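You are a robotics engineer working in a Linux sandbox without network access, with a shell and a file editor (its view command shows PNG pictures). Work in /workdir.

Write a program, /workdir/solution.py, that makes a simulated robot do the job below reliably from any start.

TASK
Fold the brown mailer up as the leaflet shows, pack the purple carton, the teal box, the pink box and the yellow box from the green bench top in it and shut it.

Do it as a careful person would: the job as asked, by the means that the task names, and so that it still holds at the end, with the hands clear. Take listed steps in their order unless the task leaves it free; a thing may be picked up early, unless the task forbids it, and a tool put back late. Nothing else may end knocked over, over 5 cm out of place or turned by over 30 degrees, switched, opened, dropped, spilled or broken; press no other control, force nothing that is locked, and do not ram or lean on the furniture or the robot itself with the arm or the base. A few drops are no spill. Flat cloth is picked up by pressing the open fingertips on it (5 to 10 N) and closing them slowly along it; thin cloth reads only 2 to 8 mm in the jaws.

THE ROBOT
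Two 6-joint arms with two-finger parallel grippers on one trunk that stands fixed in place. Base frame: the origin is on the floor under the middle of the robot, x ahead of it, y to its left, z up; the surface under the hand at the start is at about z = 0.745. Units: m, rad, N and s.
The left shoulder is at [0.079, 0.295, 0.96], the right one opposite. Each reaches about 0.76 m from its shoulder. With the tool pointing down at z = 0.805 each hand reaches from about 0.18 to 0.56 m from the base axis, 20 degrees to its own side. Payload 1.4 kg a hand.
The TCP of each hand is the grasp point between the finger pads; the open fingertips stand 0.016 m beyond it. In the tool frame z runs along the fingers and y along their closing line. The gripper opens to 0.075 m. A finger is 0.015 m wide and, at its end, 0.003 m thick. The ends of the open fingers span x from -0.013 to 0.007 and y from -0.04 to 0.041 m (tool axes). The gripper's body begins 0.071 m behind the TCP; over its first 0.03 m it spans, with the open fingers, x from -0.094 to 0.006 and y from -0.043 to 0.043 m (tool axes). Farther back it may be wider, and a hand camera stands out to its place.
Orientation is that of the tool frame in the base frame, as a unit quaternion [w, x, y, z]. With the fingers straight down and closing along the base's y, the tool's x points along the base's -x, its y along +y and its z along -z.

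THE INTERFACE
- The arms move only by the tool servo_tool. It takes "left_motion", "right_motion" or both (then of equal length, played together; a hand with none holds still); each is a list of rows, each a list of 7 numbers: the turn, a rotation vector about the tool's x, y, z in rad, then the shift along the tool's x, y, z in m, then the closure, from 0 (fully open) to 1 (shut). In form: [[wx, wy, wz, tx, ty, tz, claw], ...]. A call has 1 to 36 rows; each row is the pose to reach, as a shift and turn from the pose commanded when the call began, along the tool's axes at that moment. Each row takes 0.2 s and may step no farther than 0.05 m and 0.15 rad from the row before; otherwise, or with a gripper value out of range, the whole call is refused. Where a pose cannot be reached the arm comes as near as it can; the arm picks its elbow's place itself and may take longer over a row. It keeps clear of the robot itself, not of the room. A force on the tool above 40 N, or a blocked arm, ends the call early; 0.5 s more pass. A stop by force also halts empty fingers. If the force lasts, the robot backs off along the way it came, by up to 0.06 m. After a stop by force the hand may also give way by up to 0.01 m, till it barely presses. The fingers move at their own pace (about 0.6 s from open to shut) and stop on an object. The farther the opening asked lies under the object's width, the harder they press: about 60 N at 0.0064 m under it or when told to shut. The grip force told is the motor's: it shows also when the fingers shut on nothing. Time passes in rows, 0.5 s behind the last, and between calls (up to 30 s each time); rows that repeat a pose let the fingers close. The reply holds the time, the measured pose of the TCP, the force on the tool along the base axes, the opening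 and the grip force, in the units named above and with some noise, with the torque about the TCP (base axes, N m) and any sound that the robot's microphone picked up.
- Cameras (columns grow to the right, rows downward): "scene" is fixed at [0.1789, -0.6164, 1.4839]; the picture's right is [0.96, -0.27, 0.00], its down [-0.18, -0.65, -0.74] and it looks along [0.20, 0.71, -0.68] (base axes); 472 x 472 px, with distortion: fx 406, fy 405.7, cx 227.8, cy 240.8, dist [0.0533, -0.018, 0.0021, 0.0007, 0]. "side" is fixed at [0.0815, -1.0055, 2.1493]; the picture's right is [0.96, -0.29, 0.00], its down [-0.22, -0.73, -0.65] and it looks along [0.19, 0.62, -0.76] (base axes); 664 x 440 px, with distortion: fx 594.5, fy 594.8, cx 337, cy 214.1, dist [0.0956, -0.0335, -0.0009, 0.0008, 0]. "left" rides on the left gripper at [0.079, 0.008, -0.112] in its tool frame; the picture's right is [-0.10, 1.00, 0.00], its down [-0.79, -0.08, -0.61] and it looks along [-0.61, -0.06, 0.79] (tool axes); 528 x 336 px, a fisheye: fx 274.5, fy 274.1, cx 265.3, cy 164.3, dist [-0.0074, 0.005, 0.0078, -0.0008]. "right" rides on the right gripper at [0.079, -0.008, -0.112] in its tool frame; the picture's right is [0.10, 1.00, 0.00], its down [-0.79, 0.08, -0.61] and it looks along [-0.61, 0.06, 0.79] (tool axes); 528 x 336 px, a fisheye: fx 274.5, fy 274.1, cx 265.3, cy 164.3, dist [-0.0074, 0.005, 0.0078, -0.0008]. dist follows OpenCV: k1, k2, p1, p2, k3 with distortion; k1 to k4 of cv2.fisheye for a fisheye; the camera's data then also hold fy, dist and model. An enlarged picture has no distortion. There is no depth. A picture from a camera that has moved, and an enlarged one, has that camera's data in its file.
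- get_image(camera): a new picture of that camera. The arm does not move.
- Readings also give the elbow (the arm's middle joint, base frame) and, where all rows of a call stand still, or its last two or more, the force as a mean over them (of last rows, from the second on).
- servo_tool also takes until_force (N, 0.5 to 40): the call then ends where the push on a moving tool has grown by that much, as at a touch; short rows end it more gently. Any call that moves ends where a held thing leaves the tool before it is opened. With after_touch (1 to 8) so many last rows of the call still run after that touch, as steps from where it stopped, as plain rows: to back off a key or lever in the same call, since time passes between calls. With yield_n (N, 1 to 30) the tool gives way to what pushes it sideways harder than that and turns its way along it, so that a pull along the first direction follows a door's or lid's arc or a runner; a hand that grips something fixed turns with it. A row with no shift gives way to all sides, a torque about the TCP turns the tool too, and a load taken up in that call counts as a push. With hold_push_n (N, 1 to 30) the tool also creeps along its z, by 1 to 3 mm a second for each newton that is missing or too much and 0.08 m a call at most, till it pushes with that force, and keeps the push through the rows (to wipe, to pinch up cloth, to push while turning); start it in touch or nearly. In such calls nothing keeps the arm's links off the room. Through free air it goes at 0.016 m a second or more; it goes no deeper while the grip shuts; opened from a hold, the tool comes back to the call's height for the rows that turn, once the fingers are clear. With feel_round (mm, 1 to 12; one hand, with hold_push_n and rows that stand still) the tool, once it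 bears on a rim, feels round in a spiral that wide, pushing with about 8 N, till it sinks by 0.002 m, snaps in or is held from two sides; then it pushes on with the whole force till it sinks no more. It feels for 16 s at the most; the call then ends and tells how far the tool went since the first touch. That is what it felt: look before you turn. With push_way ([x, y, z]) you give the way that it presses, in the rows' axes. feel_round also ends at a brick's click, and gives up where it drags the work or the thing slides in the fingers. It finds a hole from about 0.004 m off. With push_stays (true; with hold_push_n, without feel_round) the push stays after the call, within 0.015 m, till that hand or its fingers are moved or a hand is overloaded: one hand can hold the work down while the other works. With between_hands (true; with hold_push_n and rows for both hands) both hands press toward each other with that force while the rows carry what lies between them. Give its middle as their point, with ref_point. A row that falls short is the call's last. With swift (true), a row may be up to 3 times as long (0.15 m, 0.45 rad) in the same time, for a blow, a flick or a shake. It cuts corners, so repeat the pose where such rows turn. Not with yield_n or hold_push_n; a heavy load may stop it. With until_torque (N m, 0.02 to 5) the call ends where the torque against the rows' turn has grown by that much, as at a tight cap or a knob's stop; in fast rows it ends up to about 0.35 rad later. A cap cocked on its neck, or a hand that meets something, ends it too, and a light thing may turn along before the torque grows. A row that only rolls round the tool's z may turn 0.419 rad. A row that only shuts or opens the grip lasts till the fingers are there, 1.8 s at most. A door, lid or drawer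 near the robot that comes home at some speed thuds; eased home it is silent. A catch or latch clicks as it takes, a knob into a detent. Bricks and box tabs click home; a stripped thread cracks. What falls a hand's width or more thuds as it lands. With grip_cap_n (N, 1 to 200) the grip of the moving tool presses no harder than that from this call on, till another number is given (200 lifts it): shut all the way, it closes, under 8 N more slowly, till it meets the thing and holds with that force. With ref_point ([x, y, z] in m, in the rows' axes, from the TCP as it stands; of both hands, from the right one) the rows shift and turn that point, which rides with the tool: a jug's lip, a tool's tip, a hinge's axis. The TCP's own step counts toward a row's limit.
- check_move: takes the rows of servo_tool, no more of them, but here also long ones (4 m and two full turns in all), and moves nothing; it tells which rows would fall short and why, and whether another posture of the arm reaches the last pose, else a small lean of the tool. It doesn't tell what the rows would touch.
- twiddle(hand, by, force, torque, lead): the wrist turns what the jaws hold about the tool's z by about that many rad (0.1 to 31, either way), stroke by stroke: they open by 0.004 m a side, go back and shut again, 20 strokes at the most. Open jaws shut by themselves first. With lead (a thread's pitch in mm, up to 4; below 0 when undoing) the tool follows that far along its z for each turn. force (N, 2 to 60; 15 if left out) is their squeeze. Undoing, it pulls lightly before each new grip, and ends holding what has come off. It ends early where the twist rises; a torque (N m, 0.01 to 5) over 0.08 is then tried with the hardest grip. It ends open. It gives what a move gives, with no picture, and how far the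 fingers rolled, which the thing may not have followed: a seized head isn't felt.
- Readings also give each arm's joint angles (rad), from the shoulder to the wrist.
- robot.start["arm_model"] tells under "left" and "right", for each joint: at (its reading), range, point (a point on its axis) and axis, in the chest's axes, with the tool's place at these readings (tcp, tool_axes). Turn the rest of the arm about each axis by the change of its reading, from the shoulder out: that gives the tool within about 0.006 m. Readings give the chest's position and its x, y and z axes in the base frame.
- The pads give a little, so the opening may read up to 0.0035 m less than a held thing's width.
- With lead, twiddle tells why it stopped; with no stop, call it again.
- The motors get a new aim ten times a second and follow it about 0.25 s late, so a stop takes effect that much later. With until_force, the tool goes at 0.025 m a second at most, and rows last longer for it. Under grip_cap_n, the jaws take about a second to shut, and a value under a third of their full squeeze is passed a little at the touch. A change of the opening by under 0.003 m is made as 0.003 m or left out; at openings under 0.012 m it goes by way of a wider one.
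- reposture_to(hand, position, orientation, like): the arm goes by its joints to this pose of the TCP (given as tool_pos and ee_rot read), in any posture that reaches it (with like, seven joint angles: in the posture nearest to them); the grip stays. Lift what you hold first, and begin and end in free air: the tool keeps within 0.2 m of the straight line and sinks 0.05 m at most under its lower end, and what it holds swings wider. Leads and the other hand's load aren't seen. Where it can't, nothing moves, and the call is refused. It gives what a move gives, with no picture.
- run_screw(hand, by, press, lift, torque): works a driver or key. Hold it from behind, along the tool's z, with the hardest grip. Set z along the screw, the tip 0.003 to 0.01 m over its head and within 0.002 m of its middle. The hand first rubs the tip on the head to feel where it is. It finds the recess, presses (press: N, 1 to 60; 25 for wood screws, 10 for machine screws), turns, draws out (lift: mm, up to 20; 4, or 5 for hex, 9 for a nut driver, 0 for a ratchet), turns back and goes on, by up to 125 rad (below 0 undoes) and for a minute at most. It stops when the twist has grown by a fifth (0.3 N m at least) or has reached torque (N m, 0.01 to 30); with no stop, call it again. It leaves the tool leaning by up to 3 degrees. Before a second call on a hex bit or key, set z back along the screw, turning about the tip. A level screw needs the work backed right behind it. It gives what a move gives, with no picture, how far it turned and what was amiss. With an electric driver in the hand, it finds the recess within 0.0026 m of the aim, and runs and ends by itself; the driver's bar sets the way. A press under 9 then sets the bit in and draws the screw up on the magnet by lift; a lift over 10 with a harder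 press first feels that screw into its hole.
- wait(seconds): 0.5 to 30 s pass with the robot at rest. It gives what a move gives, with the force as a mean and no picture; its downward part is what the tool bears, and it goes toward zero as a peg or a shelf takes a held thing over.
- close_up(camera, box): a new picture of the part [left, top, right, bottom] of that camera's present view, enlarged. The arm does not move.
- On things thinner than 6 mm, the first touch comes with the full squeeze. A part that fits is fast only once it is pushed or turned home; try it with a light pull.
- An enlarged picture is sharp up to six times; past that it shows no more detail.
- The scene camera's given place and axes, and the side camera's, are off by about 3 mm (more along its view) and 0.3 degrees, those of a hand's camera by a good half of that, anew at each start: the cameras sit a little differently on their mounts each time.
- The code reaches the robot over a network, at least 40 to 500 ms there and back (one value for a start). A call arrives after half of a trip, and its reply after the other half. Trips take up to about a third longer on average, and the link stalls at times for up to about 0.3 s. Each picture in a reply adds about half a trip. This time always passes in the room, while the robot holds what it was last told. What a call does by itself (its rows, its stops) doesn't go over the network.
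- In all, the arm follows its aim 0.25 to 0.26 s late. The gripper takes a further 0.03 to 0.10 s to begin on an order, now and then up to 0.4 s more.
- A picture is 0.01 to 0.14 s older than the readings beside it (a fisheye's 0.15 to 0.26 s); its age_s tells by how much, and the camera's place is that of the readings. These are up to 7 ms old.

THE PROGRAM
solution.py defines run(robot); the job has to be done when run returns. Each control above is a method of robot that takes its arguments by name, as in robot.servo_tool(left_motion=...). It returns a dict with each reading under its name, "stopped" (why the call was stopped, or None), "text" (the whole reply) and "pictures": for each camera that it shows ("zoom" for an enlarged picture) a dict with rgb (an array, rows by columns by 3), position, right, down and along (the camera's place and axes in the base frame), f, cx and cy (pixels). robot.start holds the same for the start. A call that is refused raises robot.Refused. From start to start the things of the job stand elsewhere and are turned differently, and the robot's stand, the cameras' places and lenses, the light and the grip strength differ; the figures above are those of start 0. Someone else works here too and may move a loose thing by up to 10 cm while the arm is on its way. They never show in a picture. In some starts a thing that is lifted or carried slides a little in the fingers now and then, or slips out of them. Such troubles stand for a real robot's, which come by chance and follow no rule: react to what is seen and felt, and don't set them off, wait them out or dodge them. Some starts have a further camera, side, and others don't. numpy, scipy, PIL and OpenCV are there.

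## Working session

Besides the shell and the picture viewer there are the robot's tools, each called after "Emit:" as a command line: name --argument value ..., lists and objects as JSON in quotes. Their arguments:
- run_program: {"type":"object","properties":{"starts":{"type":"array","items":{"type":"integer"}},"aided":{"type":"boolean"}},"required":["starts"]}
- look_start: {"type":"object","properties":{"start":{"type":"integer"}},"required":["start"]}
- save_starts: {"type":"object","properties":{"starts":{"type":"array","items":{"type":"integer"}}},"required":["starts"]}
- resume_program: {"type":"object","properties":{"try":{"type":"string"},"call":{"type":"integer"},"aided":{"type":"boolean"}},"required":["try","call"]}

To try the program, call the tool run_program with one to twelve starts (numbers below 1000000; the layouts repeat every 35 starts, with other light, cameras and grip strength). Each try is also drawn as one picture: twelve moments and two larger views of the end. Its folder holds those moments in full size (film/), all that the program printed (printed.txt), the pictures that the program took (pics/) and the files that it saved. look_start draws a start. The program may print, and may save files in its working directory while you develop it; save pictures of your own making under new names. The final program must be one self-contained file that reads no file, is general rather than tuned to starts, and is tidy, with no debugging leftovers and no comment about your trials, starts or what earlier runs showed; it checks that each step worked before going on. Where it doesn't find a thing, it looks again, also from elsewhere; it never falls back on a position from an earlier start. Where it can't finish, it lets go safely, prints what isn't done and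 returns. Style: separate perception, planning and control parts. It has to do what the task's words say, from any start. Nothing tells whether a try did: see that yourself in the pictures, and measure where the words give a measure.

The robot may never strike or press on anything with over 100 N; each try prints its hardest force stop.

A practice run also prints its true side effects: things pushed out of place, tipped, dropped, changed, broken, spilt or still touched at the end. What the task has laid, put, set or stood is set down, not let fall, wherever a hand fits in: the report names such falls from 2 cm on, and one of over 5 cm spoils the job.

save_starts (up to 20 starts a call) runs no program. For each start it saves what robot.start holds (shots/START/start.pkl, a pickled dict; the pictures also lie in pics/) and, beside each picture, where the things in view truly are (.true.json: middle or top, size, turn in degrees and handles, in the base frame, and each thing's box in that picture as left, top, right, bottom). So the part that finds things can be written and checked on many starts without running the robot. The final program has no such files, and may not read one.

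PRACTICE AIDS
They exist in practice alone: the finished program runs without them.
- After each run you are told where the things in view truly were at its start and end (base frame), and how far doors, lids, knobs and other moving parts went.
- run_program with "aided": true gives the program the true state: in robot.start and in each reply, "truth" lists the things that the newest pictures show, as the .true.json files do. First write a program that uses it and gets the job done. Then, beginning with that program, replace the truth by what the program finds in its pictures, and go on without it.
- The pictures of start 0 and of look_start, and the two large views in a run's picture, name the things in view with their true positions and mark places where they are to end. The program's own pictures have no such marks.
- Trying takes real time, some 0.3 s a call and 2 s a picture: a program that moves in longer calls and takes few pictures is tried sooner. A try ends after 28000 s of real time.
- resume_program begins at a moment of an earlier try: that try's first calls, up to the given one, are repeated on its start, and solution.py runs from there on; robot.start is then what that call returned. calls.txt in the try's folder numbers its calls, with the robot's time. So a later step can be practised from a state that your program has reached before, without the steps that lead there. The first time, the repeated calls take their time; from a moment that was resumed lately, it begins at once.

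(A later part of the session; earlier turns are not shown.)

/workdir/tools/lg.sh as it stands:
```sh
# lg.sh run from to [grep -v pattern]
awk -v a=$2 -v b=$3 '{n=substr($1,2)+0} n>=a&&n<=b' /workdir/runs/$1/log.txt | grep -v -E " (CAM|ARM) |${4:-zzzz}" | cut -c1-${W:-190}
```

```bash
cd /workdir; sed -n 1,128p src/6_job.py; sed -n 486,607p src/6_job.py
```

```text
# ======================================================================================
# The job
# ======================================================================================

class Job:
    """The steps of the job. Each looks whether it has worked, and tries again if not."""

    def __init__(self, robot):
        self.rig = Rig(robot)
        self.hands = self.rig.hands
        self.eyes = Eyes(self.rig)
        self.boxes = {name: Box(name, size) for name, size in BOX_SIZES.items()}
        self.place, self.bench, self.carrier = None, None, None
        self.angles = dict.fromkeys(PANELS, 0.0)

    def steps(self):
        return [("find the mailer and the boxes", self.survey),
                ("clear the boxes out of the way", self.clear_bench),
                ("raise the front wall", self.raise_front_wall),
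                ("raise the back wall", self.raise_back_wall),
                ("fold the ears in", self.fold_ears),
                ("roll the side walls in", self.roll_sides),
                ("pack the boxes", self.pack),
                ("fold the lid's flaps and shut it", self.shut_lid)]

    # ---- Shared means ----------------------------------------------------------------

    def move(self, **arguments):
        """Moves in the mailer's frame."""
        self.rig.move(self.place, **arguments)

    def aim(self, hand):
        """The hand's present target in the mailer's frame."""
        return self.hands[hand].aim.moved(inverse(self.place))

    def tip(self, hand):
        """Where the hand's fingertips are, in the mailer's frame."""
        return inverse(self.place) @ self.hands[hand].tip

    def until(self, done, action, trouble, tries=3, unsure=None):
        """Repeats an action until it has worked."""
        for _ in range(tries):
            if done():
                return
            try:
                action()
            except Failed as failure:
                print(f"Trying again: {failure}.")
                self.let_go()
                if unsure is not None:
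                    self.look(HANDS, unsure)
        if not done():
            raise Failed(trouble)

    def let_go(self):
        """Sets down what is carried, opens both hands and takes them away."""
        if self.carrier:
            hand, height = self.carrier
            self.carrier, aim = None, self.hands[hand].aim
            self.rig.move(**{hand: [aim.shifted(z=height - aim.tip[2, 3])]}, speed=50)
        self.rig.move(**{name: [hand.aim.relaxed()] for name, hand in self.hands.items()}, grip=200)
        for name, hand in self.hands.items():
            free = hand.aim.opened(min(WIDEST, max(hand.width + 12, 28)))
            if hand.aim.tip[2, 3] < 920:
                self.rig.move(**{name: [free, free, free.backed(60)]})
            self.rig.move(**{name: [resting(name)]})

    def look(self, hands, unsure=None):
        """Measures the mailer's place, and the angles in `unsure`, with free hands and fixed cameras."""
        unsure = unsure or {}
        away = {hand: [watching(hand)] for hand in hands if apart(self.hands[hand].aim.tip, watching(hand).tip)[0] > 1}
        if away:
            self.rig.move(**away, speed=220, hold=1)
        cameras, fits = [*hands, *self.eyes.fixed], []
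        for wide in (False, True):
            place = self.place
            if wide:
                yaws = bench_place(place)[2] + np.arange(-60, 61, 10)
                place = search_mailer([self.eyes.whole(camera) for camera in cameras], self.angles, yaws)
            views = [self.eyes.close(camera, carried(place, folded(OUTLINES, self.angles))) for camera in cameras]
            place, angles, misfit = fit_mailer(views, place, self.angles, unsure)
            fits.append((misfit + .02 * wide, place, angles))
            if misfit < .06:
                break
        misfit, place, angles = min(fits, key=lambda fit: fit[0])
        if misfit > .15:
            raise Failed("the mailer does not look as it should")
        self.place, self.angles = place, angles

    def grasp(self, hand, target, opening, widths, lead=70):
        """Comes in along the fingers, shuts them and checks what they hold."""
        wide = target.opened(opening)
        self.move(**{hand: [wide.backed(lead), wide.backed(25), wide]}, hold=1)
        self.rig.settle(hand)
        if apart(self.hands[hand].tip, self.hands[hand].aim.tip)[0] > 12:
            raise Failed(f"the {hand} hand has met something")
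        self.shut(hand, widths)

    def shut(self, hand, widths):
        self.rig.move(**{hand: [self.hands[hand].aim.opened(0)]}, hold=3, grip=200)
        if not widths[0] < self.hands[hand].width < widths[1]:
            raise Failed(f"the {hand} hand has missed its hold")

    def release(self, hand, opening=30, lead=70):
        slack = self.hands[hand].aim.relaxed()
        free = slack.opened(opening)
        self.rig.move(**{hand: [slack, free, free, free.backed(lead), resting(hand).opened(opening)]})

    def bring(self, hand, hold, place, weight):
        """Slides the mailer, held so, to a place and presses it on the bench there."""
        self.rig.move(place, **{hand: [hold.shifted(z=2)]}, speed=80)
        self.place = place
        self.move(**{hand: [hold, hold.pressing(-weight * Z)]}, hold=1)

    def push_over(self, hand, target_at, stages, holder):
        """Pushes a panel over in stages, fitting the force to how far the fingers trail."""
        extra, ends = 0, [*stages, stages[-1], stages[-1]]
        for start, end in zip(ends, ends[1:]):
            path = [target_at(angle, extra) for angle in np.linspace(start, end, int((end - start) / 8) + 2)[1:]]
            self.move(**{hand: path, OTHER[hand]: [holder(target) for target in path]}, speed=50, hold=1)
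            way = self.place[:3, :3] @ unit(target_at(end, 5).force)
            lag = (self.hands[hand].aim.tip - self.hands[hand].tip)[:3, 3] @ way
            if end == stages[-1] and lag < 2:
                break
            extra = np.clip(extra + .9 * lag / self.hands[hand].softness(way), -3, 5)
        return extra

    # ---- Finding things --------------------------------------------------------------
        self.angles[ear] = 82

    def roll_sides(self):
        for hand in ("right", "left"):
            outer, top, inner = (f"{hand} {panel}" for panel in ("outer", "top", "inner"))
            unsure, clicks = {outer: (-3, 95), "front": (45, 100), "back": (40, 100)}, self.rig.clicks
            unrolled = {**unsure, top: (-3, 90), inner: (-3, 125)}

            def attempt():
                standing = self.angles[outer] > 80
                if hand == "left":
                    hold = last_hold = self.hold_wall("right", self.bench.for_left_side)
                else:
                    if self.angles[outer] < 15 and self.angles[top] < 20:
                        self.crease_right_side()
                    hold, last_hold = self.hold_back_ear(max(74, self.angles["back"] * standing))
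                if standing:
                    self.grasp(hand, for_hand(hand, [side_hold(45)])[hand][0], 44, (6.5, 24), 80)
                else:
                    self.roll_side(hand, hold, last_hold)
                self.lock_side(hand, last_hold)
                self.release(OTHER[hand])
                self.look(HANDS, unsure)

            self.until(lambda: self.rig.clicks > clicks and self.angles[outer] > 80, attempt,
                       f"the {hand} side wall is not locked", 4, unrolled)

    def crease_right_side(self):
        """Bends the right side up, so that a finger gets under it while the mailer lies flat."""
        hold = self.hold_front_wall("left", self.bench.for_right_side)
        self.look(["right"], {"back": (40, 100)})
        self.get_under("right", hold)
        self.move(right=[side_raise(outer) for outer in (30, 45, 60, 70, 70, 55, 40, 20)], speed=80)
        self.move(right=[side_approach(275, 30), side_approach(275, 90)])
        self.release("left")
        self.angles.update({"right outer": 35, "right top": 1, "right inner": 1})
        self.look(HANDS, {"right outer": (-3, 60), "back": (40, 100)})
        if self.angles["right outer"] < 15:
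            raise Failed("the right side has not come up")

    def hold_back_ear(self, back):
        """The left hand holds the back wall at an angle. Returns that hold and the one that pulls it upright."""
        self.rig.move(left=[resting("left")], speed=220)
        self.grasp("left", ear_hold(self.angles["back"], self.angles["left back ear"]).mirrored(), 40, (1, 5))
        leaning_back, upright = [ear_hold(angle, 95).mirrored() for angle in (back, 89)]
        self.bring("left", leaning_back, self.bench.for_right_side, 4)
        self.angles.update({"back": back, "left back ear": 92})
        self.look(["right"], {"back": (55, 100)})
        return leaning_back, upright

    def hold_wall(self, hand, place):
        """Takes hold of a finished side wall and slides the mailer to a place."""
        self.rig.move(**{hand: [resting(hand)]}, speed=220)
        self.grasp(hand, for_hand(hand, [side_hold(45)])[hand][0], 34, (6.5, 12), 80)
        hold = Target(self.tip(hand), 0)
        self.bring(hand, hold, place, 8)
        self.look([OTHER[hand]])
        return hold

    def get_under(self, hand, hold):
        """Puts the fingers under a side; if that lies flat, the holding hand tips the mailer for it."""
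        far_edge = -240 if hand == "right" else 99
        tilt = np.sign(far_edge) * np.degrees(56 / (242 + abs(far_edge))) * (self.angles[f"{hand} outer"] < 15)
        self.move(**{OTHER[hand]: [hold, hold.moved(turn_about(far_edge * X, Y, tilt))]},
                  **for_hand(hand, [side_approach(275, 90), side_approach(275, 14)]))
        self.move(**for_hand(hand, [side_approach(215, 14)]), speed=80, hold=1)
        self.move(**{OTHER[hand]: [hold, hold.pressing(-9 * Z)]}, **for_hand(hand, [side_raise(18)]), speed=50, hold=1)

    def roll_side(self, hand, hold, last_hold):
        """Raises a side and rolls it over the ears. It may be half rolled from an earlier attempt."""
        outer, curl = self.angles[f"{hand} outer"], self.angles[f"{hand} top"] + self.angles[f"{hand} inner"]
        if curl < 40:
            self.get_under(hand, hold)
            curl, room, path = 60, 20, [*(side_raise(angle) for angle in (30, 45, 60, 75, 90)), side_roll(90, 60)]
        else:
            ready = side_right(outer, 0, 14)
            self.move(**for_hand(hand, [ready.backed(70), ready]), speed=100, hold=1)
            path = [side_right(angle, force) for angle, force in np.linspace((outer, 0), (90, 2.5), 6)]
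            path += [side_right(90, 2, 1, *jaws) for jaws in np.linspace((60, WIDEST), (22, 52), 6)[1:]]
            curl, room = 90, 0
        path, shares = for_hand(hand, path)[hand], np.clip(np.linspace(-.3, .9, len(path)), 0, .45)
        holds = [hold.toward(last_hold, share).pressing(-9 * Z - push.force * X) for share, push in zip(shares, path)]
        self.move(**{hand: path, OTHER[hand]: holds}, speed=60, hold=2)
        self.move(**for_hand(hand, [side_roll(90, angle, room) for angle in np.linspace(curl, 165, 9)[1:]]),
                  **{OTHER[hand]: [*holds[-1:] * 3, hold.toward(last_hold, .45).pressing(-9 * Z)]}, speed=60, hold=1)

    def lock_side(self, hand, last_hold):
        """Presses the rolled wall down until its tabs click home. The ears under it must lie level for that."""
        holder, clicks = OTHER[hand], self.rig.clicks
        drift = (self.tip(holder) - self.aim(holder).tip)[:3, 3]
        for further in np.array([0, 3, -4]) * (hand == "right"):
            pulled = last_hold.moved(turn_about(59 * Y, X, further)).shifted(*drift)
            self.move(**{holder: [pulled.pressing(-9 * Z)]}, speed=50, hold=2)
            self.squeeze_side(hand)
            try:
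                for height, force, grip in ((24, 24, 15), (19, 23, 13.5), (15, 21, 12), (12, 19, 10)):
                    if self.rig.clicks == clicks:
                        self.move(**for_hand(hand, [side_hold(height).pressing(-force * Z)]), speed=12, hold=2, grip=grip)
            except Failed as failure:
                print(f"Easing off: {failure}.")
            self.rig.move(**{hand: [Target(self.hands[hand].tip, 0)]})
            self.move(**{hand: [self.aim(hand).opened(14)]}, hold=3, grip=200)
            if self.rig.clicks > clicks:
                break
        self.release(hand, 24, 110)
        self.angles.update({f"{hand} outer": 90, f"{hand} top": 80, f"{hand} inner": 100, f"{hand} front ear": 90,
                            f"{hand} back ear": 90, "front": 89, "back": 90})
        if self.rig.clicks == clicks:
            raise Failed(f"the {hand} side wall has not clicked home")

    def squeeze_side(self, hand):
        """Shuts the jaws on the rolled wall, lower down if its tabs stick on the floor."""
        for height in (24, 18, 13):
            self.move(**for_hand(hand, [side_hold(height).opened(max(self.hands[hand].width, 16))]), speed=50, hold=1)
            self.move(**for_hand(hand, [side_hold(height)]), hold=3, grip=200)
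            if 6.5 < self.hands[hand].width < 12:
                return
            if not 6.5 < self.hands[hand].width < 24:
                break
        raise Failed(f"the {hand} side wall is not between the fingers")

    # ---- Packing ---------------------------------------------------------------------
```

```bash
cd /workdir; W=190 sh tools/lg.sh 086_start51 297 420 "zzzz"
```

```text
#297 536s LOOK fold_ears d(-0.3 0.1 -0.5) f=84/90 b=64/64 Rfe=84/89 Rbe=89/91 mis 0.002 0.5s 
#297 536s == STEP roll the side walls in | 
#298 540s hold_front_wall l(-319 -79 185)e(1 -2 -3) | f=83
#299 544s grasp l(-50 -62 27)e(4 2 1) | 
#300 545s grasp l(-50 -62 27)e(-0 -2 -2) | 
#301 546s grasp l(-50 -62 27)e(0 -2 -1) | 
#302 547s shut l(-50 -62 27)e(0 -2 -1)w2.1 | 
#303 548s bring l(-49 -41 29)e(1 6 2)w2.0 | f=86 M(405 -5 4 -90 2)
#304 550s bring l(-50 -59 27)e(-1 2 0)F(0 0 -14)w2.0 | f=90 M(399 -4 2 -91 0)
#308 551s LOOK crease_right_side d(0.5 0.2 -0.2) b=65/65 mis 0.004 0.1s 
#309 555s get_under l(-54 -59 49)e(-2 -0 -2)w2.0 r(275 -14 14)e(2 -1 1) | f=82 Louter=4 M(401 -2 21 -91 9)
#310 557s get_under r(215 -14 14)e(-2 -3 -3) | 
#311 559s get_under l(-50 -59 27)e(0 0 -1)F(0 0 -9)w2.0 r(212 -14 31)e(1 -1 -3) | Router=13 Rtop=8 Rinner=7 f=90 Louter=1 M(400 -5 2 -90 0)
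#312 564s crease_right_side r(210 -14 36)e(-1 1 1) | Router=36 Rtop=1 Rinner=1
#313 565s crease_right_side r(275 -14 90)e(5 5 -2) | 
#314 570s release l(-321 -98 185)e(0 1 -1) | 
#315 574s crease_right_side l(-201 -82 230)e(0 -0 3) r(169 -81 230)e(-1 3 4) | 
#320 575s LOOK crease_right_side d(0.3 0.3 -0.6) Router=36/36 b=65/65 mis 0.002 0.2s 
#321 578s hold_back_ear l(-323 -96 185)e(1 -2 -3) | f=83
#322 581s grasp l(-96 47 39)e(0 -2 -0) | 
#323 583s shut l(-96 47 39)e(1 -0 -0)w2.0 | 
#324 584s bring l(-94 39 39)e(5 -3 -2)w2.1 | Lbe=91 b=73 M(400 -12 2 -88 0)
#325 585s bring l(-93 41 37)e(5 -1 1)F(0 0 -4)w2.0 | 
#329 586s LOOK hold_back_ear d(1.1 0.7 -0.4) b=74/74 mis 0.004 0.1s 
#330 590s get_under l(-93 41 37)e(-0 -1 1)w2.0 r(275 -14 14)e(3 0 1) | Lbe=95
#331 592s get_under r(215 -14 14)e(-2 -2 -4) | 
#332 594s get_under l(-93 41 37)e(-0 -1 1)F(0 0 -9)w2.1 r(212 -14 31)e(-2 0 -1) | 
#333 598s roll_side l(-93 37 34)e(-0 -1 1)F(1 -0 -9)w2.1 r(91 -14 86)e(-4 -1 1)F(-1 0 -1) | Rfe=98 Router=91 Rtop=38 Rinner=12 Rbe=96 Lbe=100 M(394 -7 1 -92 0)
#334 601s roll_side l(-93 37 34)e(-0 -1 0)F(0 0 -9)w2.1 r(89 -14 24)e(-2 3 2)F(2 -0 -1) | Rfe=89 Router=89 Rtop=72 Rinner=94 Rbe=89 b=82
#335 602s lock_side l(-93 31 31)e(0 1 1)F(0 0 -9)w2.0 | Rtop=74 Rinner=97
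#336 603s squeeze_side r(95 -14 24)e(-9 9 4) | Rtop=70 Rinner=90 Lbe=97 M(399 -10 1 -89 0)
#337 604s squeeze_side r(95 -14 24)e(-2 7 3)w8.5 | Rtop=68 Rinner=112
#338 606s lock_side r(95 -14 24)e(-4 5 -7)F(0 0 -24)w9.4 | 
#339 608s lock_side r(95 -14 19)e(-5 3 -10)F(0 0 -23)w9.4 | Rtop=71 Rinner=109
#340 609s lock_side r(95 -14 15)e(-5 2 -9)F(0 0 -21)w9.1 | 
#341 610s lock_side r(95 -14 12)e(-4 2 -9)F(0 0 -19)w9.2 | Rtop=73
#342 612s lock_side r(91 -12 3)e(1 1 -0)w9.2 | Rinner=107
#343 613s lock_side r(91 -12 3)e(1 1 -0) | 
#344 614s lock_side l(-93 30 30)e(-1 0 2)F(0 0 -9)w2.0 | Rtop=68 Rinner=110
#345 616s squeeze_side r(95 -14 24)e(-6 -1 -2) | Rtop=65 Rinner=106
#346 617s squeeze_side r(95 -14 24)e(-3 0 -0)w8.5 | Rinner=113
#347 619s lock_side r(95 -14 24)e(-4 -0 -1)F(0 0 -24)w8.8 | 
#348 621s lock_side r(95 -14 19)e(-3 -5 -16)F(0 0 -23)w9.4 | Rtop=68
#349 622s lock_side r(95 -14 15)e(-3 -4 -12)F(0 0 -21)w9.0 | 
#350 623s lock_side r(95 -14 12)e(-3 -3 -9)F(0 0 -19)w9.0 | 
#351 625s lock_side r(92 -17 3)e(0 -0 -0)w9.0 | 
#352 627s lock_side r(92 -17 3)e(3 -0 0) | Rinner=111
#353 628s lock_side l(-93 34 33)e(3 0 1)F(0 0 -9)w2.0 | 
#354 630s squeeze_side r(95 -14 24)e(1 1 -2)w14.4 | Rtop=64 M(402 -14 3 -88 1)
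#355 636s squeeze_side r(95 -14 24)e(3 1 -1)w8.7 | Rtop=67 Rinner=113
#356 638s lock_side r(95 -14 24)e(0 -1 -4)F(0 0 -24)w8.8 | 
#357 640s lock_side r(95 -14 19)e(1 -4 -4)F(0 0 -23)w8.8R(-0 2 26) | 
#358 641s lock_side r(95 -14 15)e(2 -4 -1)F(0 0 -21)w8.8R(-1 2 26) | Rtop=70 Rinner=110
#359 642s lock_side r(95 -14 12)e(2 -3 3)F(0 0 -19)w8.8R(-0 2 27) | 
#360 644s lock_side r(97 -17 15)e(-1 2 3)w8.8 | 
#361 645s lock_side r(97 -17 15)e(-1 2 3) | Rinner=107
#362 649s release r(346 -115 185)e(3 1 -2) | Lbe=99 b=85 M(397 -12 3 -91 1)
#362 649s !! PRINT Trying again: the right side wall has not clicked home.
#363 650s let_go l(-93 34 33)e(3 2 0)w2.1 r(346 -115 185)e(3 -3 -1) | 
#364 652s let_go l(-90 -2 81)e(7 6 9) | Lbe=88 b=80
#365 654s let_go l(-333 -84 185)e(1 3 -3) | Router=51 Rtop=39 Rinner=68
#366 655s let_go r(346 -115 185)e(4 -4 -2) | 
#367 659s roll_sides l(-212 -74 230)e(1 1 2) r(157 -91 230)e(0 0 -3) | 
#373 661s LOOK roll_sides d(0.0 0.7 0.1) Router=51/51 f=85/83 b=79/80 Rtop=2/39 Rinner=112/68 mis 0.004 0.6s !! OFF
#374 665s hold_back_ear l(-329 -95 185)e(1 -1 -2) | 
#375 668s grasp l(-94 38 35)e(2 -2 -1) | 
#376 669s grasp l(-94 38 35)e(3 -0 -0) | 
#377 670s grasp l(-94 38 35)e(2 -1 -0) | 
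#378 672s shut l(-94 38 35)e(1 -1 -1)w2.0 | Lbe=93
#379 673s bring l(-101 40 39)e(1 5 2)w2.0 | b=75 M(409 -8 4 -87 1)
#380 674s bring l(-93 41 37)e(3 -0 -0)F(0 0 -4)w2.1 | M(406 -11 2 -86 0)
#384 675s LOOK hold_back_ear d(0.0 -0.1 -0.5) b=74/75 mis 0.004 0.1s 
#385 680s roll_side r(130 -14 68)e(-1 -3 -2) | 
#386 684s roll_side l(-93 37 34)e(0 -1 -0)F(2 0 -9)w2.1 r(77 -14 66)e(-7 -1 2)F(-2 -0 0) | Router=86 Lbe=104 b=82 M(392 -2 3 -95 1)
#387 687s roll_side l(-93 37 34)e(-0 -1 -1)F(0 0 -9)w2.1 r(87 -14 24)e(-12 17 36)r(3 3 -0)F(2 0 -1)w29.4 | Rfe=104 Router=92 Rtop=-0 Rinner=120 Rbe=106 Lbe=100 M(402 -5 1 -89 0)
#388 688s !! stopped in row 3 (right hand): the held thing left the tool; the commanded pose is now the measured one
#391 691s lock_side l(-93 32 30)e(-2 2 1)F(0 0 -9)w2.0 | Rfe=90 Rtop=54 Rbe=90
#392 692s squeeze_side r(95 -14 24)e(-8 6 4) | Router=90 Rtop=52 Rinner=114 M(405 -7 1 -88 0)
#393 694s squeeze_side r(95 -14 24)e(-3 6 3)w8.2 | Rtop=57 Rinner=123 Lbe=97
#394 695s lock_side r(95 -14 24)e(-5 3 -7)F(0 0 -24)w9.1 | Rtop=60 Rinner=119
#395 697s lock_side r(95 -14 19)e(-5 2 -9)F(0 0 -23)w9.1 | 
#396 698s lock_side r(95 -14 15)e(-4 0 -8)F(0 0 -21)w9.0 | 
#397 700s lock_side r(95 -14 12)e(-4 -0 -10)F(0 0 -19)w9.2 | 
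#398 701s lock_side r(91 -14 2)e(1 2 0)w9.2 | 
#399 702s lock_side r(91 -14 2)e(-0 4 1) | Rtop=58
#400 704s lock_side l(-93 30 28)e(-2 1 2)F(0 0 -9)w2.1 | 
#401 705s squeeze_side r(95 -14 24)e(-2 1 -2)w14.3 | Rtop=56
#402 706s squeeze_side r(95 -14 24)e(2 1 -2)w8.2 | Rtop=58 Rinner=122 Lbe=94 M(404 -12 2 -86 0)
#403 708s lock_side r(95 -14 24)e(-1 -0 -3)F(0 0 -24)w8.7 | 
#404 710s lock_side r(95 -14 19)e(1 -4 -13)F(0 0 -23)w8.8 | Rtop=61 Rinner=118
#405 711s lock_side r(95 -14 15)e(1 -4 -9)F(0 0 -21)w8.8 | 
#406 712s lock_side r(95 -14 12)e(2 -4 -9)F(0 0 -19)w9.1 | 
#407 714s lock_side r(96 -18 3)e(-0 1 0)w9.1 | 
#408 715s lock_side r(96 -18 3)e(2 1 0) | 
#409 717s lock_side l(-93 34 32)e(3 -0 2)F(0 0 -9)w2.0 | 
#410 718s squeeze_side r(95 -14 24)e(0 -3 -4)w14.4 | Rtop=56 M(405 -13 5 -86 4)
#411 720s squeeze_side r(95 -14 24)e(1 -3 -4)w8.3 | Rtop=58 Rinner=122
#412 722s lock_side r(95 -14 24)e(-2 -4 -4)F(0 0 -24)w8.3 | Lbe=96
#413 723s lock_side r(95 -14 19)e(-1 -10 -13)F(0 0 -23)w8.8 | Rtop=65 Rinner=115 M(404 -12 1 -87 0)
#414 725s lock_side r(95 -14 15)e(-0 -9 -9)F(0 0 -21)w8.8 | 
#415 726s lock_side r(95 -14 12)e(-1 -10 -10)F(0 0 -19)w9.1 | Rtop=68 Rinner=112
#416 727s lock_side r(94 -24 2)e(1 2 1)w9.1 | 
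#417 729s lock_side r(94 -24 2)e(4 2 2) | Rtop=66
#418 733s release r(343 -131 185)e(1 1 -1) | b=89 lid=-6
#418 733s !! PRINT Trying again: the right side wall has not clicked home.
#419 734s let_go l(-93 34 32)e(3 -1 -1)w2.0 r(343 -131 185)e(2 -2 -1) | 
#420 736s let_go l(-89 -2 80)e(9 4 9) | Lbe=88 b=80 lid=-1
```

```bash
cd /workdir; for s in 41 45 46 47 48 50 62 91 95 89 43; do echo "--- $s"; grep -E "roll_side |lock_side|squeeze_side" runs/086_start$s/log.txt | head -11 | cut -c1-175; done
```

```text
--- 41
#338 655s roll_side l(-93 37 34)e(1 -4 -4)F(1 -0 -9)w2.1 r(91 -14 86)e(-4 -3 3)F(-1 0 -1) | Rfe=103 Lbe=98 Router=92 Rtop=34 Rinner=13 Rbe=103 M(391 8 1 -89 0)
#339 658s roll_side l(-93 37 34)e(1 -4 -4)F(0 0 -9)w2.1 r(89 -14 24)e(-4 7 5)F(2 0 -1)w25.1 | Rfe=91 Router=90 Rtop=68 Rinner=96 Rbe=91 b=81
#340 659s lock_side l(-92 28 27)e(0 -1 -2)F(0 0 -9)w2.1 | Rinner=98 b=89
#341 660s squeeze_side r(95 -14 24)e(-10 10 4) | Rfe=89 Lbe=95 Rinner=93 M(395 6 1 -85 0)
#342 662s squeeze_side r(95 -14 24)e(-5 8 4)w8.6 | Rinner=110
#343 664s lock_side r(95 -14 24)e(-4 5 1)F(0 0 -24)w8.9R(-2 -0 24) | Rtop=71
#344 666s lock_side r(95 -14 19)e(-5 5 -4)F(0 0 -23)w9.7R(1 3 23) | Rtop=82 Rinner=99
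#345 667s lock_side r(90 -9 15)e(-0 0 -1)w9.1 | 
#346 669s lock_side r(90 -9 15)e(1 1 -1) | 
#369 712s roll_side l(-91 -14 86)e(6 -1 2)F(1 -0 -1) r(95 -16 43)e(-3 2 0)F(-1 0 -9)w8.7 | Ltop=44 Louter=90 Linner=12
#370 715s roll_side l(-89 -14 24)e(0 1 2)F(-2 0 -1) r(95 -16 43)e(-2 2 0)F(0 0 -9)w8.7 | Ltop=99 Linner=61 Lbe=90
--- 45
#326 714s roll_side l(-93 37 34)e(0 1 2)F(1 -0 -9)w2.0 r(91 -14 86)e(-4 -3 1)F(-1 0 -1) | Lbe=99 Rfe=99 Router=91 Rtop=40 Rinner=12 Rbe=99 M(390 -4 1 -92 0)
#327 717s roll_side l(-93 37 34)e(-0 1 2)F(0 0 -9)w2.0 r(89 -14 24)e(3 2 -0)F(2 0 -1) | Rfe=89 Router=89 Rtop=71 b=82 Rinner=101 Rbe=89
#328 719s lock_side l(-93 33 33)e(-1 1 1)F(0 0 -9)w2.0 | Rinner=104
#329 720s squeeze_side r(95 -14 24)e(-9 7 3) | Lbe=96 Rtop=67 Rinner=93 M(395 -6 1 -89 0)
#330 722s squeeze_side r(95 -14 24)e(-3 5 2)w8.6 | Rtop=72 Rinner=108
#331 724s lock_side r(95 -14 24)e(-3 3 -3)F(0 0 -24)w9.0R(-3 -0 24) | Rtop=75 Rinner=105
#332 726s lock_side r(95 -14 19)e(-4 4 -5)F(0 0 -23)w9.4 | Rtop=81 Rinner=99
#333 728s lock_side r(91 -10 14)e(1 0 1)w9.0 | 
#334 730s lock_side r(91 -10 14)e(-1 2 1) | 
#357 779s roll_side l(-91 -14 86)e(6 0 2)F(1 0 -1) r(93 -12 46)e(-5 2 -1)F(-1 -0 -9)w8.6 | Ltop=48 Louter=90 Linner=12
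#358 781s roll_side l(-89 -14 24)e(-3 3 2)F(-2 -0 -1) r(93 -12 46)e(-3 1 -1)F(0 0 -9)w8.6 | Ltop=99 Linner=62
--- 46
#347 664s roll_side l(-93 37 34)e(0 -1 0)F(1 -0 -9)w2.3 r(91 -14 86)e(-6 1 3)F(-1 0 -1) | Rfe=100 Lbe=99 Router=92 Rtop=39 Rinner=13 Rbe=98 M(391 0 1 -94 0)
#348 667s roll_side l(-93 37 34)e(-1 -0 1)F(0 0 -9)w1.9 r(89 -14 24)e(-3 3 3)F(2 0 -1) | Rfe=89 b=82 Router=89 Rtop=72 Rinner=93 Rbe=89
#349 668s lock_side l(-94 32 31)e(-1 1 0)F(0 0 -9)w1.9 | b=89 Rinner=96
#350 669s squeeze_side r(95 -14 24)e(-9 7 4) | Lbe=97 Rinner=91 M(394 -1 1 -92 0)
#351 671s squeeze_side r(95 -14 24)e(-4 8 3)w8.7 | Rtop=68 Rinner=112
#352 673s lock_side r(95 -14 24)e(-1 5 -8)F(0 0 -24)w9.5 | Rtop=79 Rinner=101
#353 674s lock_side r(95 -14 19)e(-2 3 -15)F(0 0 -23)w9.5 | 
#354 676s lock_side r(95 -14 15)e(-2 6 -9)F(0 0 -21)w9.1 | 
#355 678s lock_side r(93 -8 6)e(-1 -0 -2)w9.1 | 
#356 679s lock_side r(93 -8 6)e(-1 1 -2) | 
#379 721s roll_side l(-91 -14 86)e(3 -1 2)F(1 0 -1) r(93 -11 44)e(-5 1 1)F(-1 -0 -9)w8.7 | Louter=90 Ltop=49 Linner=12 Lbe=90
--- 47
#339 687s roll_side l(-93 37 34)e(3 1 2)F(1 -0 -9)w2.3 r(91 -14 86)e(-7 -6 0)F(-1 0 -1) | Rfe=98 Router=91 Rtop=42 Rinner=13 Rbe=98 b=82 Lbe=99 M(396 7 1 -91 0)
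#340 690s roll_side l(-93 37 34)e(2 1 2)F(0 0 -9)w2.3 r(89 -14 24)e(-3 2 4)F(2 -0 -1) | Rfe=90 Rtop=73 Rinner=92 Rbe=90
#341 691s lock_side l(-90 33 33)e(1 1 0)F(0 0 -9)w2.3 | Router=89 Rinner=94
#342 692s squeeze_side r(95 -14 24)e(-7 10 3) | Rinner=89 Lbe=97 M(400 4 1 -88 0)
#343 694s squeeze_side r(95 -14 24)e(-2 9 3)w8.4 | Rtop=69 Rinner=111
#344 696s lock_side r(95 -14 24)e(-3 4 -1)F(0 0 -24)w9.1R(-2 -2 25) | Rtop=71 Rinner=109
#345 698s lock_side r(95 -14 19)e(-2 6 -1)F(0 0 -23)w9.5R(1 2 26) | Rtop=78 Rinner=102
#346 700s lock_side r(95 -14 15)e(-4 6 -1)F(0 0 -21)w9.5R(0 -0 23) | Rtop=80
#347 701s lock_side r(95 -14 12)e(-4 5 -6)F(0 0 -19)w9.5 | Rinner=100
#348 703s lock_side r(91 -9 6)e(1 1 -1)w9.1 | 
#349 705s lock_side r(91 -9 6)e(1 0 -2) | 
--- 48
#330 649s roll_side l(-93 37 34)e(-0 -1 -1)F(1 -0 -9)w2.2 r(91 -14 86)e(-4 -2 3)F(-1 0 -1) | Rfe=100 Router=92 Lbe=100 Rtop=36 Rinner=12 Rbe=99 M(401 0 1 -93 0)
#331 652s roll_side l(-93 37 34)e(-0 -1 -1)F(0 0 -9)w2.2 r(89 -14 24)e(-3 4 4)F(2 0 -1) | Rfe=89 Router=89 Rtop=74 Rinner=92 Rbe=89 b=82
#332 653s lock_side l(-93 32 30)e(0 0 -0)F(0 0 -9)w2.2 | Rinner=96 b=90
#333 654s squeeze_side r(95 -14 24)e(-10 10 6) | Lbe=97 Rtop=72 Rinner=88 M(407 -3 2 -90 0)
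#334 656s squeeze_side r(95 -14 24)e(-5 9 6)w8.6 | Rtop=68 Rinner=112
#335 658s lock_side r(95 -14 24)e(-2 7 2)F(0 0 -24)w9.0R(-3 -1 26) | Rtop=74 Rinner=106
#336 660s lock_side r(95 -14 19)e(-4 6 -7)F(0 0 -23)w9.7 | Rtop=81 Rinner=99
#337 662s lock_side r(91 -8 12)e(-1 0 -3)w9.4 | 
#338 663s lock_side r(91 -8 12)e(-1 0 -3) | 
#360 706s roll_side l(-91 -14 86)e(3 -2 0)F(1 -0 -1) r(94 -14 45)e(-4 2 0)F(-1 0 -9)w8.6 | Ltop=49 Linner=13 Louter=90 Lbe=90
#361 708s roll_side l(-89 -14 24)e(-2 3 2)F(-2 -0 -1) r(94 -14 45)e(-3 2 0)F(0 0 -9)w8.6 | Ltop=99 Linner=61 Lfe=92 M(406 6 1 -91 0)
--- 50
#340 702s roll_side l(-93 37 34)e(1 -1 -1)F(1 -0 -9)w2.2 r(91 -14 86)e(-4 0 4)F(-1 0 -1) | Rfe=101 Router=92 Rtop=35 Rinner=13 Rbe=101 b=82 Lbe=100 M(394 5 1 -94 0)
#341 705s roll_side l(-93 37 34)e(0 -0 -1)F(0 0 -9)w2.2 r(89 -14 24)e(-3 4 4)F(2 -0 -1) | Rfe=91 Rtop=74 Rinner=93 Rbe=91
#342 707s lock_side l(-92 32 30)e(1 -0 0)F(0 0 -9)w2.2 | Router=89 Rinner=98 b=90
#343 708s squeeze_side r(95 -14 24)e(-8 7 4) | Rfe=89 Rtop=72 Rinner=92 Lbe=97 M(398 2 2 -91 0)
#347 713s squeeze_side r(95 -14 24)e(-2 7 3)w8.6 | Rinner=107
#348 715s lock_side r(95 -14 24)e(-2 3 -10)F(0 0 -24)w9.4 | Rtop=76 Rinner=104
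#349 717s lock_side r(95 -14 19)e(-1 2 -13)F(0 0 -23)w9.4 | 
#350 718s lock_side r(95 -14 15)e(-1 2 -11)F(0 0 -21)w9.1 | Rtop=78 Rinner=102
#351 720s lock_side r(95 -14 12)e(-3 3 -7)F(0 0 -19)w9.1 | 
#352 722s lock_side r(92 -11 5)e(0 -1 -2)w9.1 | 
#353 724s lock_side r(92 -11 5)e(1 1 -1) | 
--- 62
#325 604s roll_side l(-93 37 34)e(1 -0 -0)F(1 -0 -9)w2.2 r(91 -14 86)e(-3 -4 1)F(-1 0 -1) | Lbe=97 Router=92 Rtop=36 Rfe=102 Rinner=13 Rbe=102 M(397 -5 1 -89 0)
#326 607s roll_side l(-93 37 34)e(0 -0 -0)F(0 0 -9)w2.2 r(89 -14 24)e(-3 4 3)F(2 -0 -1) | Router=89 Rtop=70 Rfe=90 Rinner=94 Rbe=90
#327 608s lock_side l(-92 32 30)e(0 0 -0)F(0 0 -9)w2.2 | Rinner=96
#328 609s squeeze_side r(95 -14 24)e(-10 9 5) | Lbe=94 Rinner=89 M(402 -8 2 -86 0)
#329 611s squeeze_side r(95 -14 24)e(-4 5 5)w8.6 | Rinner=111
#330 614s lock_side r(95 -14 24)e(-2 3 -1)F(0 0 -24)w9.2R(-1 0 23) | 
#331 615s lock_side r(95 -14 19)e(-2 -1 -16)F(0 0 -23)w9.2 | Rtop=79 Rinner=102 M(399 -6 1 -87 0)
#332 617s lock_side r(95 -14 15)e(-2 -1 -12)F(0 0 -21)w9.2 | 
#333 618s lock_side r(95 -14 12)e(-2 0 -9)F(0 0 -19)w9.2 | 
#334 619s lock_side r(93 -14 3)e(-0 -1 -1)w9.2 | 
#335 621s lock_side r(93 -14 3)e(3 1 -1) | 
--- 91
#343 676s roll_side l(-93 37 34)e(1 1 2)F(1 -0 -9)w2.0 r(91 -14 86)e(-6 -2 4)F(-1 0 -1) | Router=92 Rtop=39 Rinner=13 Rfe=101 Rbe=98 Lbe=98 M(383 -1 1 -92 0)
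#344 679s roll_side l(-93 37 34)e(2 -1 1)F(0 0 -9)w2.0 r(89 -14 24)e(-1 4 2)F(2 -0 -1) | Router=89 Rtop=70 Rinner=96 Rfe=89 Rbe=89 b=81
#345 680s lock_side l(-91 32 32)e(-0 -1 1)F(0 0 -9)w2.0 | Rtop=74 Rinner=99
#346 682s squeeze_side r(95 -14 24)e(-9 8 3) | Rtop=69 Rinner=91 Lbe=95 M(385 -4 1 -89 0)
#347 684s squeeze_side r(95 -14 24)e(-2 6 2)w8.5 | Rinner=111
#348 686s lock_side r(95 -14 24)e(-3 4 -1)F(0 0 -24)w9.2R(-2 -1 24) | Rtop=75 Rinner=105
#349 688s lock_side r(95 -14 19)e(-3 0 -14)F(0 0 -23)w9.2 | Rtop=80 Rinner=100
#350 689s lock_side r(92 -14 5)e(1 0 -1)w9.2 | 
#351 691s lock_side r(92 -14 5)e(2 1 -0) | 
#375 736s roll_side l(-91 -14 86)e(3 0 3)F(1 -0 -1) r(96 -16 43)e(-5 2 -0)F(-1 0 -9)w8.5 | Lfe=90 Louter=90 Ltop=43 Linner=12
#376 739s roll_side l(-89 -14 24)e(-0 3 3)F(-2 -0 -1) r(96 -16 43)e(-5 2 0)F(0 0 -9)w8.5 | Ltop=99 Linner=59
--- 95
#397 719s roll_side l(-93 37 34)e(3 -2 -1)F(1 -0 -9)w2.2 r(91 -14 86)e(-6 -2 0)F(-1 0 -1) | Rbe=100 Rfe=102 Router=92 Rtop=40 Rinner=13 Lbe=100 M(389 7 2 -93 0)
#398 722s roll_side l(-93 37 34)e(3 -2 -1)F(0 0 -9)w2.0 r(89 -14 24)e(-2 4 4)F(2 0 -1) | Rbe=89 Rfe=89 b=82 Router=89 Rtop=75 Rinner=92
#399 723s lock_side l(-90 31 30)e(-0 -0 -1)F(0 0 -9)w2.0 | b=90 Rinner=95
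#400 724s squeeze_side r(95 -14 24)e(-10 11 6) | Rtop=71 Rinner=87 Lbe=97 M(395 4 1 -90 0)
#401 726s squeeze_side r(95 -14 24)e(-3 10 5)w8.7 | Rtop=69 Rinner=111
#402 728s lock_side r(95 -14 24)e(-3 7 2)F(0 0 -24)w9.0R(-2 -0 23) | Rtop=76 Rinner=104
#403 730s lock_side r(95 -14 19)e(-4 4 -12)F(0 0 -23)w9.8 | Rtop=81 Rinner=99
#404 732s lock_side r(91 -10 7)e(1 -0 -2)w9.5 | 
#405 734s lock_side r(91 -10 7)e(1 0 -1) | 
#428 774s roll_side l(-91 -14 86)e(6 -2 -1)F(1 -0 -1) r(95 -13 43)e(-6 1 -0)F(-1 0 -9)w8.7 | Louter=90 Ltop=51 Lbe=90 Linner=12
#429 777s roll_side l(-89 -14 24)e(-2 1 0)F(-2 -0 -1) r(95 -13 43)e(-5 1 -0)F(0 0 -9)w8.7 | Ltop=99 Linner=61 M(395 9 1 -91 0)
--- 89
#377 700s roll_side l(-93 37 34)e(-1 -3 -6)F(1 0 -9)w2.1 r(91 -14 86)e(-9 -2 3)F(-1 -0 -1) | Rfe=99 Router=92 Rtop=39 Rinner=13 Rbe=100 Lbe=98 M(401 5 1 -92 0)
#378 702s roll_side l(-93 37 34)e(-2 -3 -6)F(0 0 -9)w2.1 r(89 -14 24)e(-5 4 3)F(2 0 -1) | Rfe=89 Router=89 Rtop=71 Rinner=93 Rbe=89 b=82
#379 703s lock_side l(-94 30 25)e(1 1 1)F(0 0 -9)w2.1 | Rinner=96 b=90
#380 704s squeeze_side r(95 -14 24)e(-11 9 5) | Rtop=68 Rinner=90 Lbe=94 M(405 2 2 -89 0)
#381 706s squeeze_side r(95 -14 24)e(-5 7 5)w8.4 | Rinner=111
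#382 708s lock_side r(95 -14 24)e(-4 6 3)F(0 0 -24)w9.0R(-4 -1 24) | 
#383 709s lock_side r(95 -14 19)e(-3 0 -16)F(0 0 -23)w9.2 | Rtop=72 Rinner=108
#384 711s lock_side r(95 -14 15)e(-4 1 -12)F(0 0 -21)w9.2 | 
#385 712s lock_side r(95 -14 12)e(-4 0 -9)F(0 0 -19)w9.2 | 
#386 714s lock_side r(91 -14 3)e(0 1 -1)w9.2 | 
#387 716s lock_side r(91 -14 3)e(3 2 -1) | 
--- 43
#329 653s roll_side l(-93 37 34)e(2 1 -1)F(1 0 -9)w2.2 r(91 -14 86)e(-5 -3 4)F(-1 -0 -1) | Rfe=96 Rtop=40 Router=91 Rinner=13 Rbe=94 Lbe=100 M(390 4 1 -95 0)
#330 656s roll_side l(-93 37 34)e(2 0 -1)F(0 0 -9)w2.2 r(89 -14 24)e(-1 3 4)F(2 0 -1) | Rfe=90 Rtop=78 Rinner=90 Rbe=89 b=82
#331 657s lock_side l(-91 33 30)e(-0 -0 1)F(0 0 -9)w2.2 | Rinner=94 b=89
#332 658s squeeze_side r(95 -14 24)e(-7 9 4) | Rtop=73 Router=89 Rinner=87 Lbe=96 M(393 0 1 -92 0)
#333 660s squeeze_side r(95 -14 24)e(-1 9 5)w8.4 | Rinner=108
#334 663s lock_side r(95 -14 24)e(0 9 3)F(0 0 -24)w9.5R(-2 -1 25) | Rtop=81 Rinner=100
#335 664s lock_side r(95 -5 27)e(-1 0 -3)w9.2 | 
#336 666s lock_side r(95 -5 27)e(1 0 -2) | 
#358 708s roll_side l(-91 -14 86)e(6 -2 1)F(1 0 -1) r(94 -12 45)e(-4 0 1)F(-1 -0 -9)w8.6 | Linner=13 Ltop=49 Louter=90 Lbe=90
#359 711s roll_side l(-89 -14 24)e(-1 -0 0)F(-2 0 -1) r(94 -12 45)e(-3 1 2)F(0 0 -9)w8.6 | Linner=61 Ltop=99 M(400 3 1 -90 0)
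#360 712s lock_side r(90 -12 46)e(-0 -0 -0)F(0 0 -9)w8.6 | 
```

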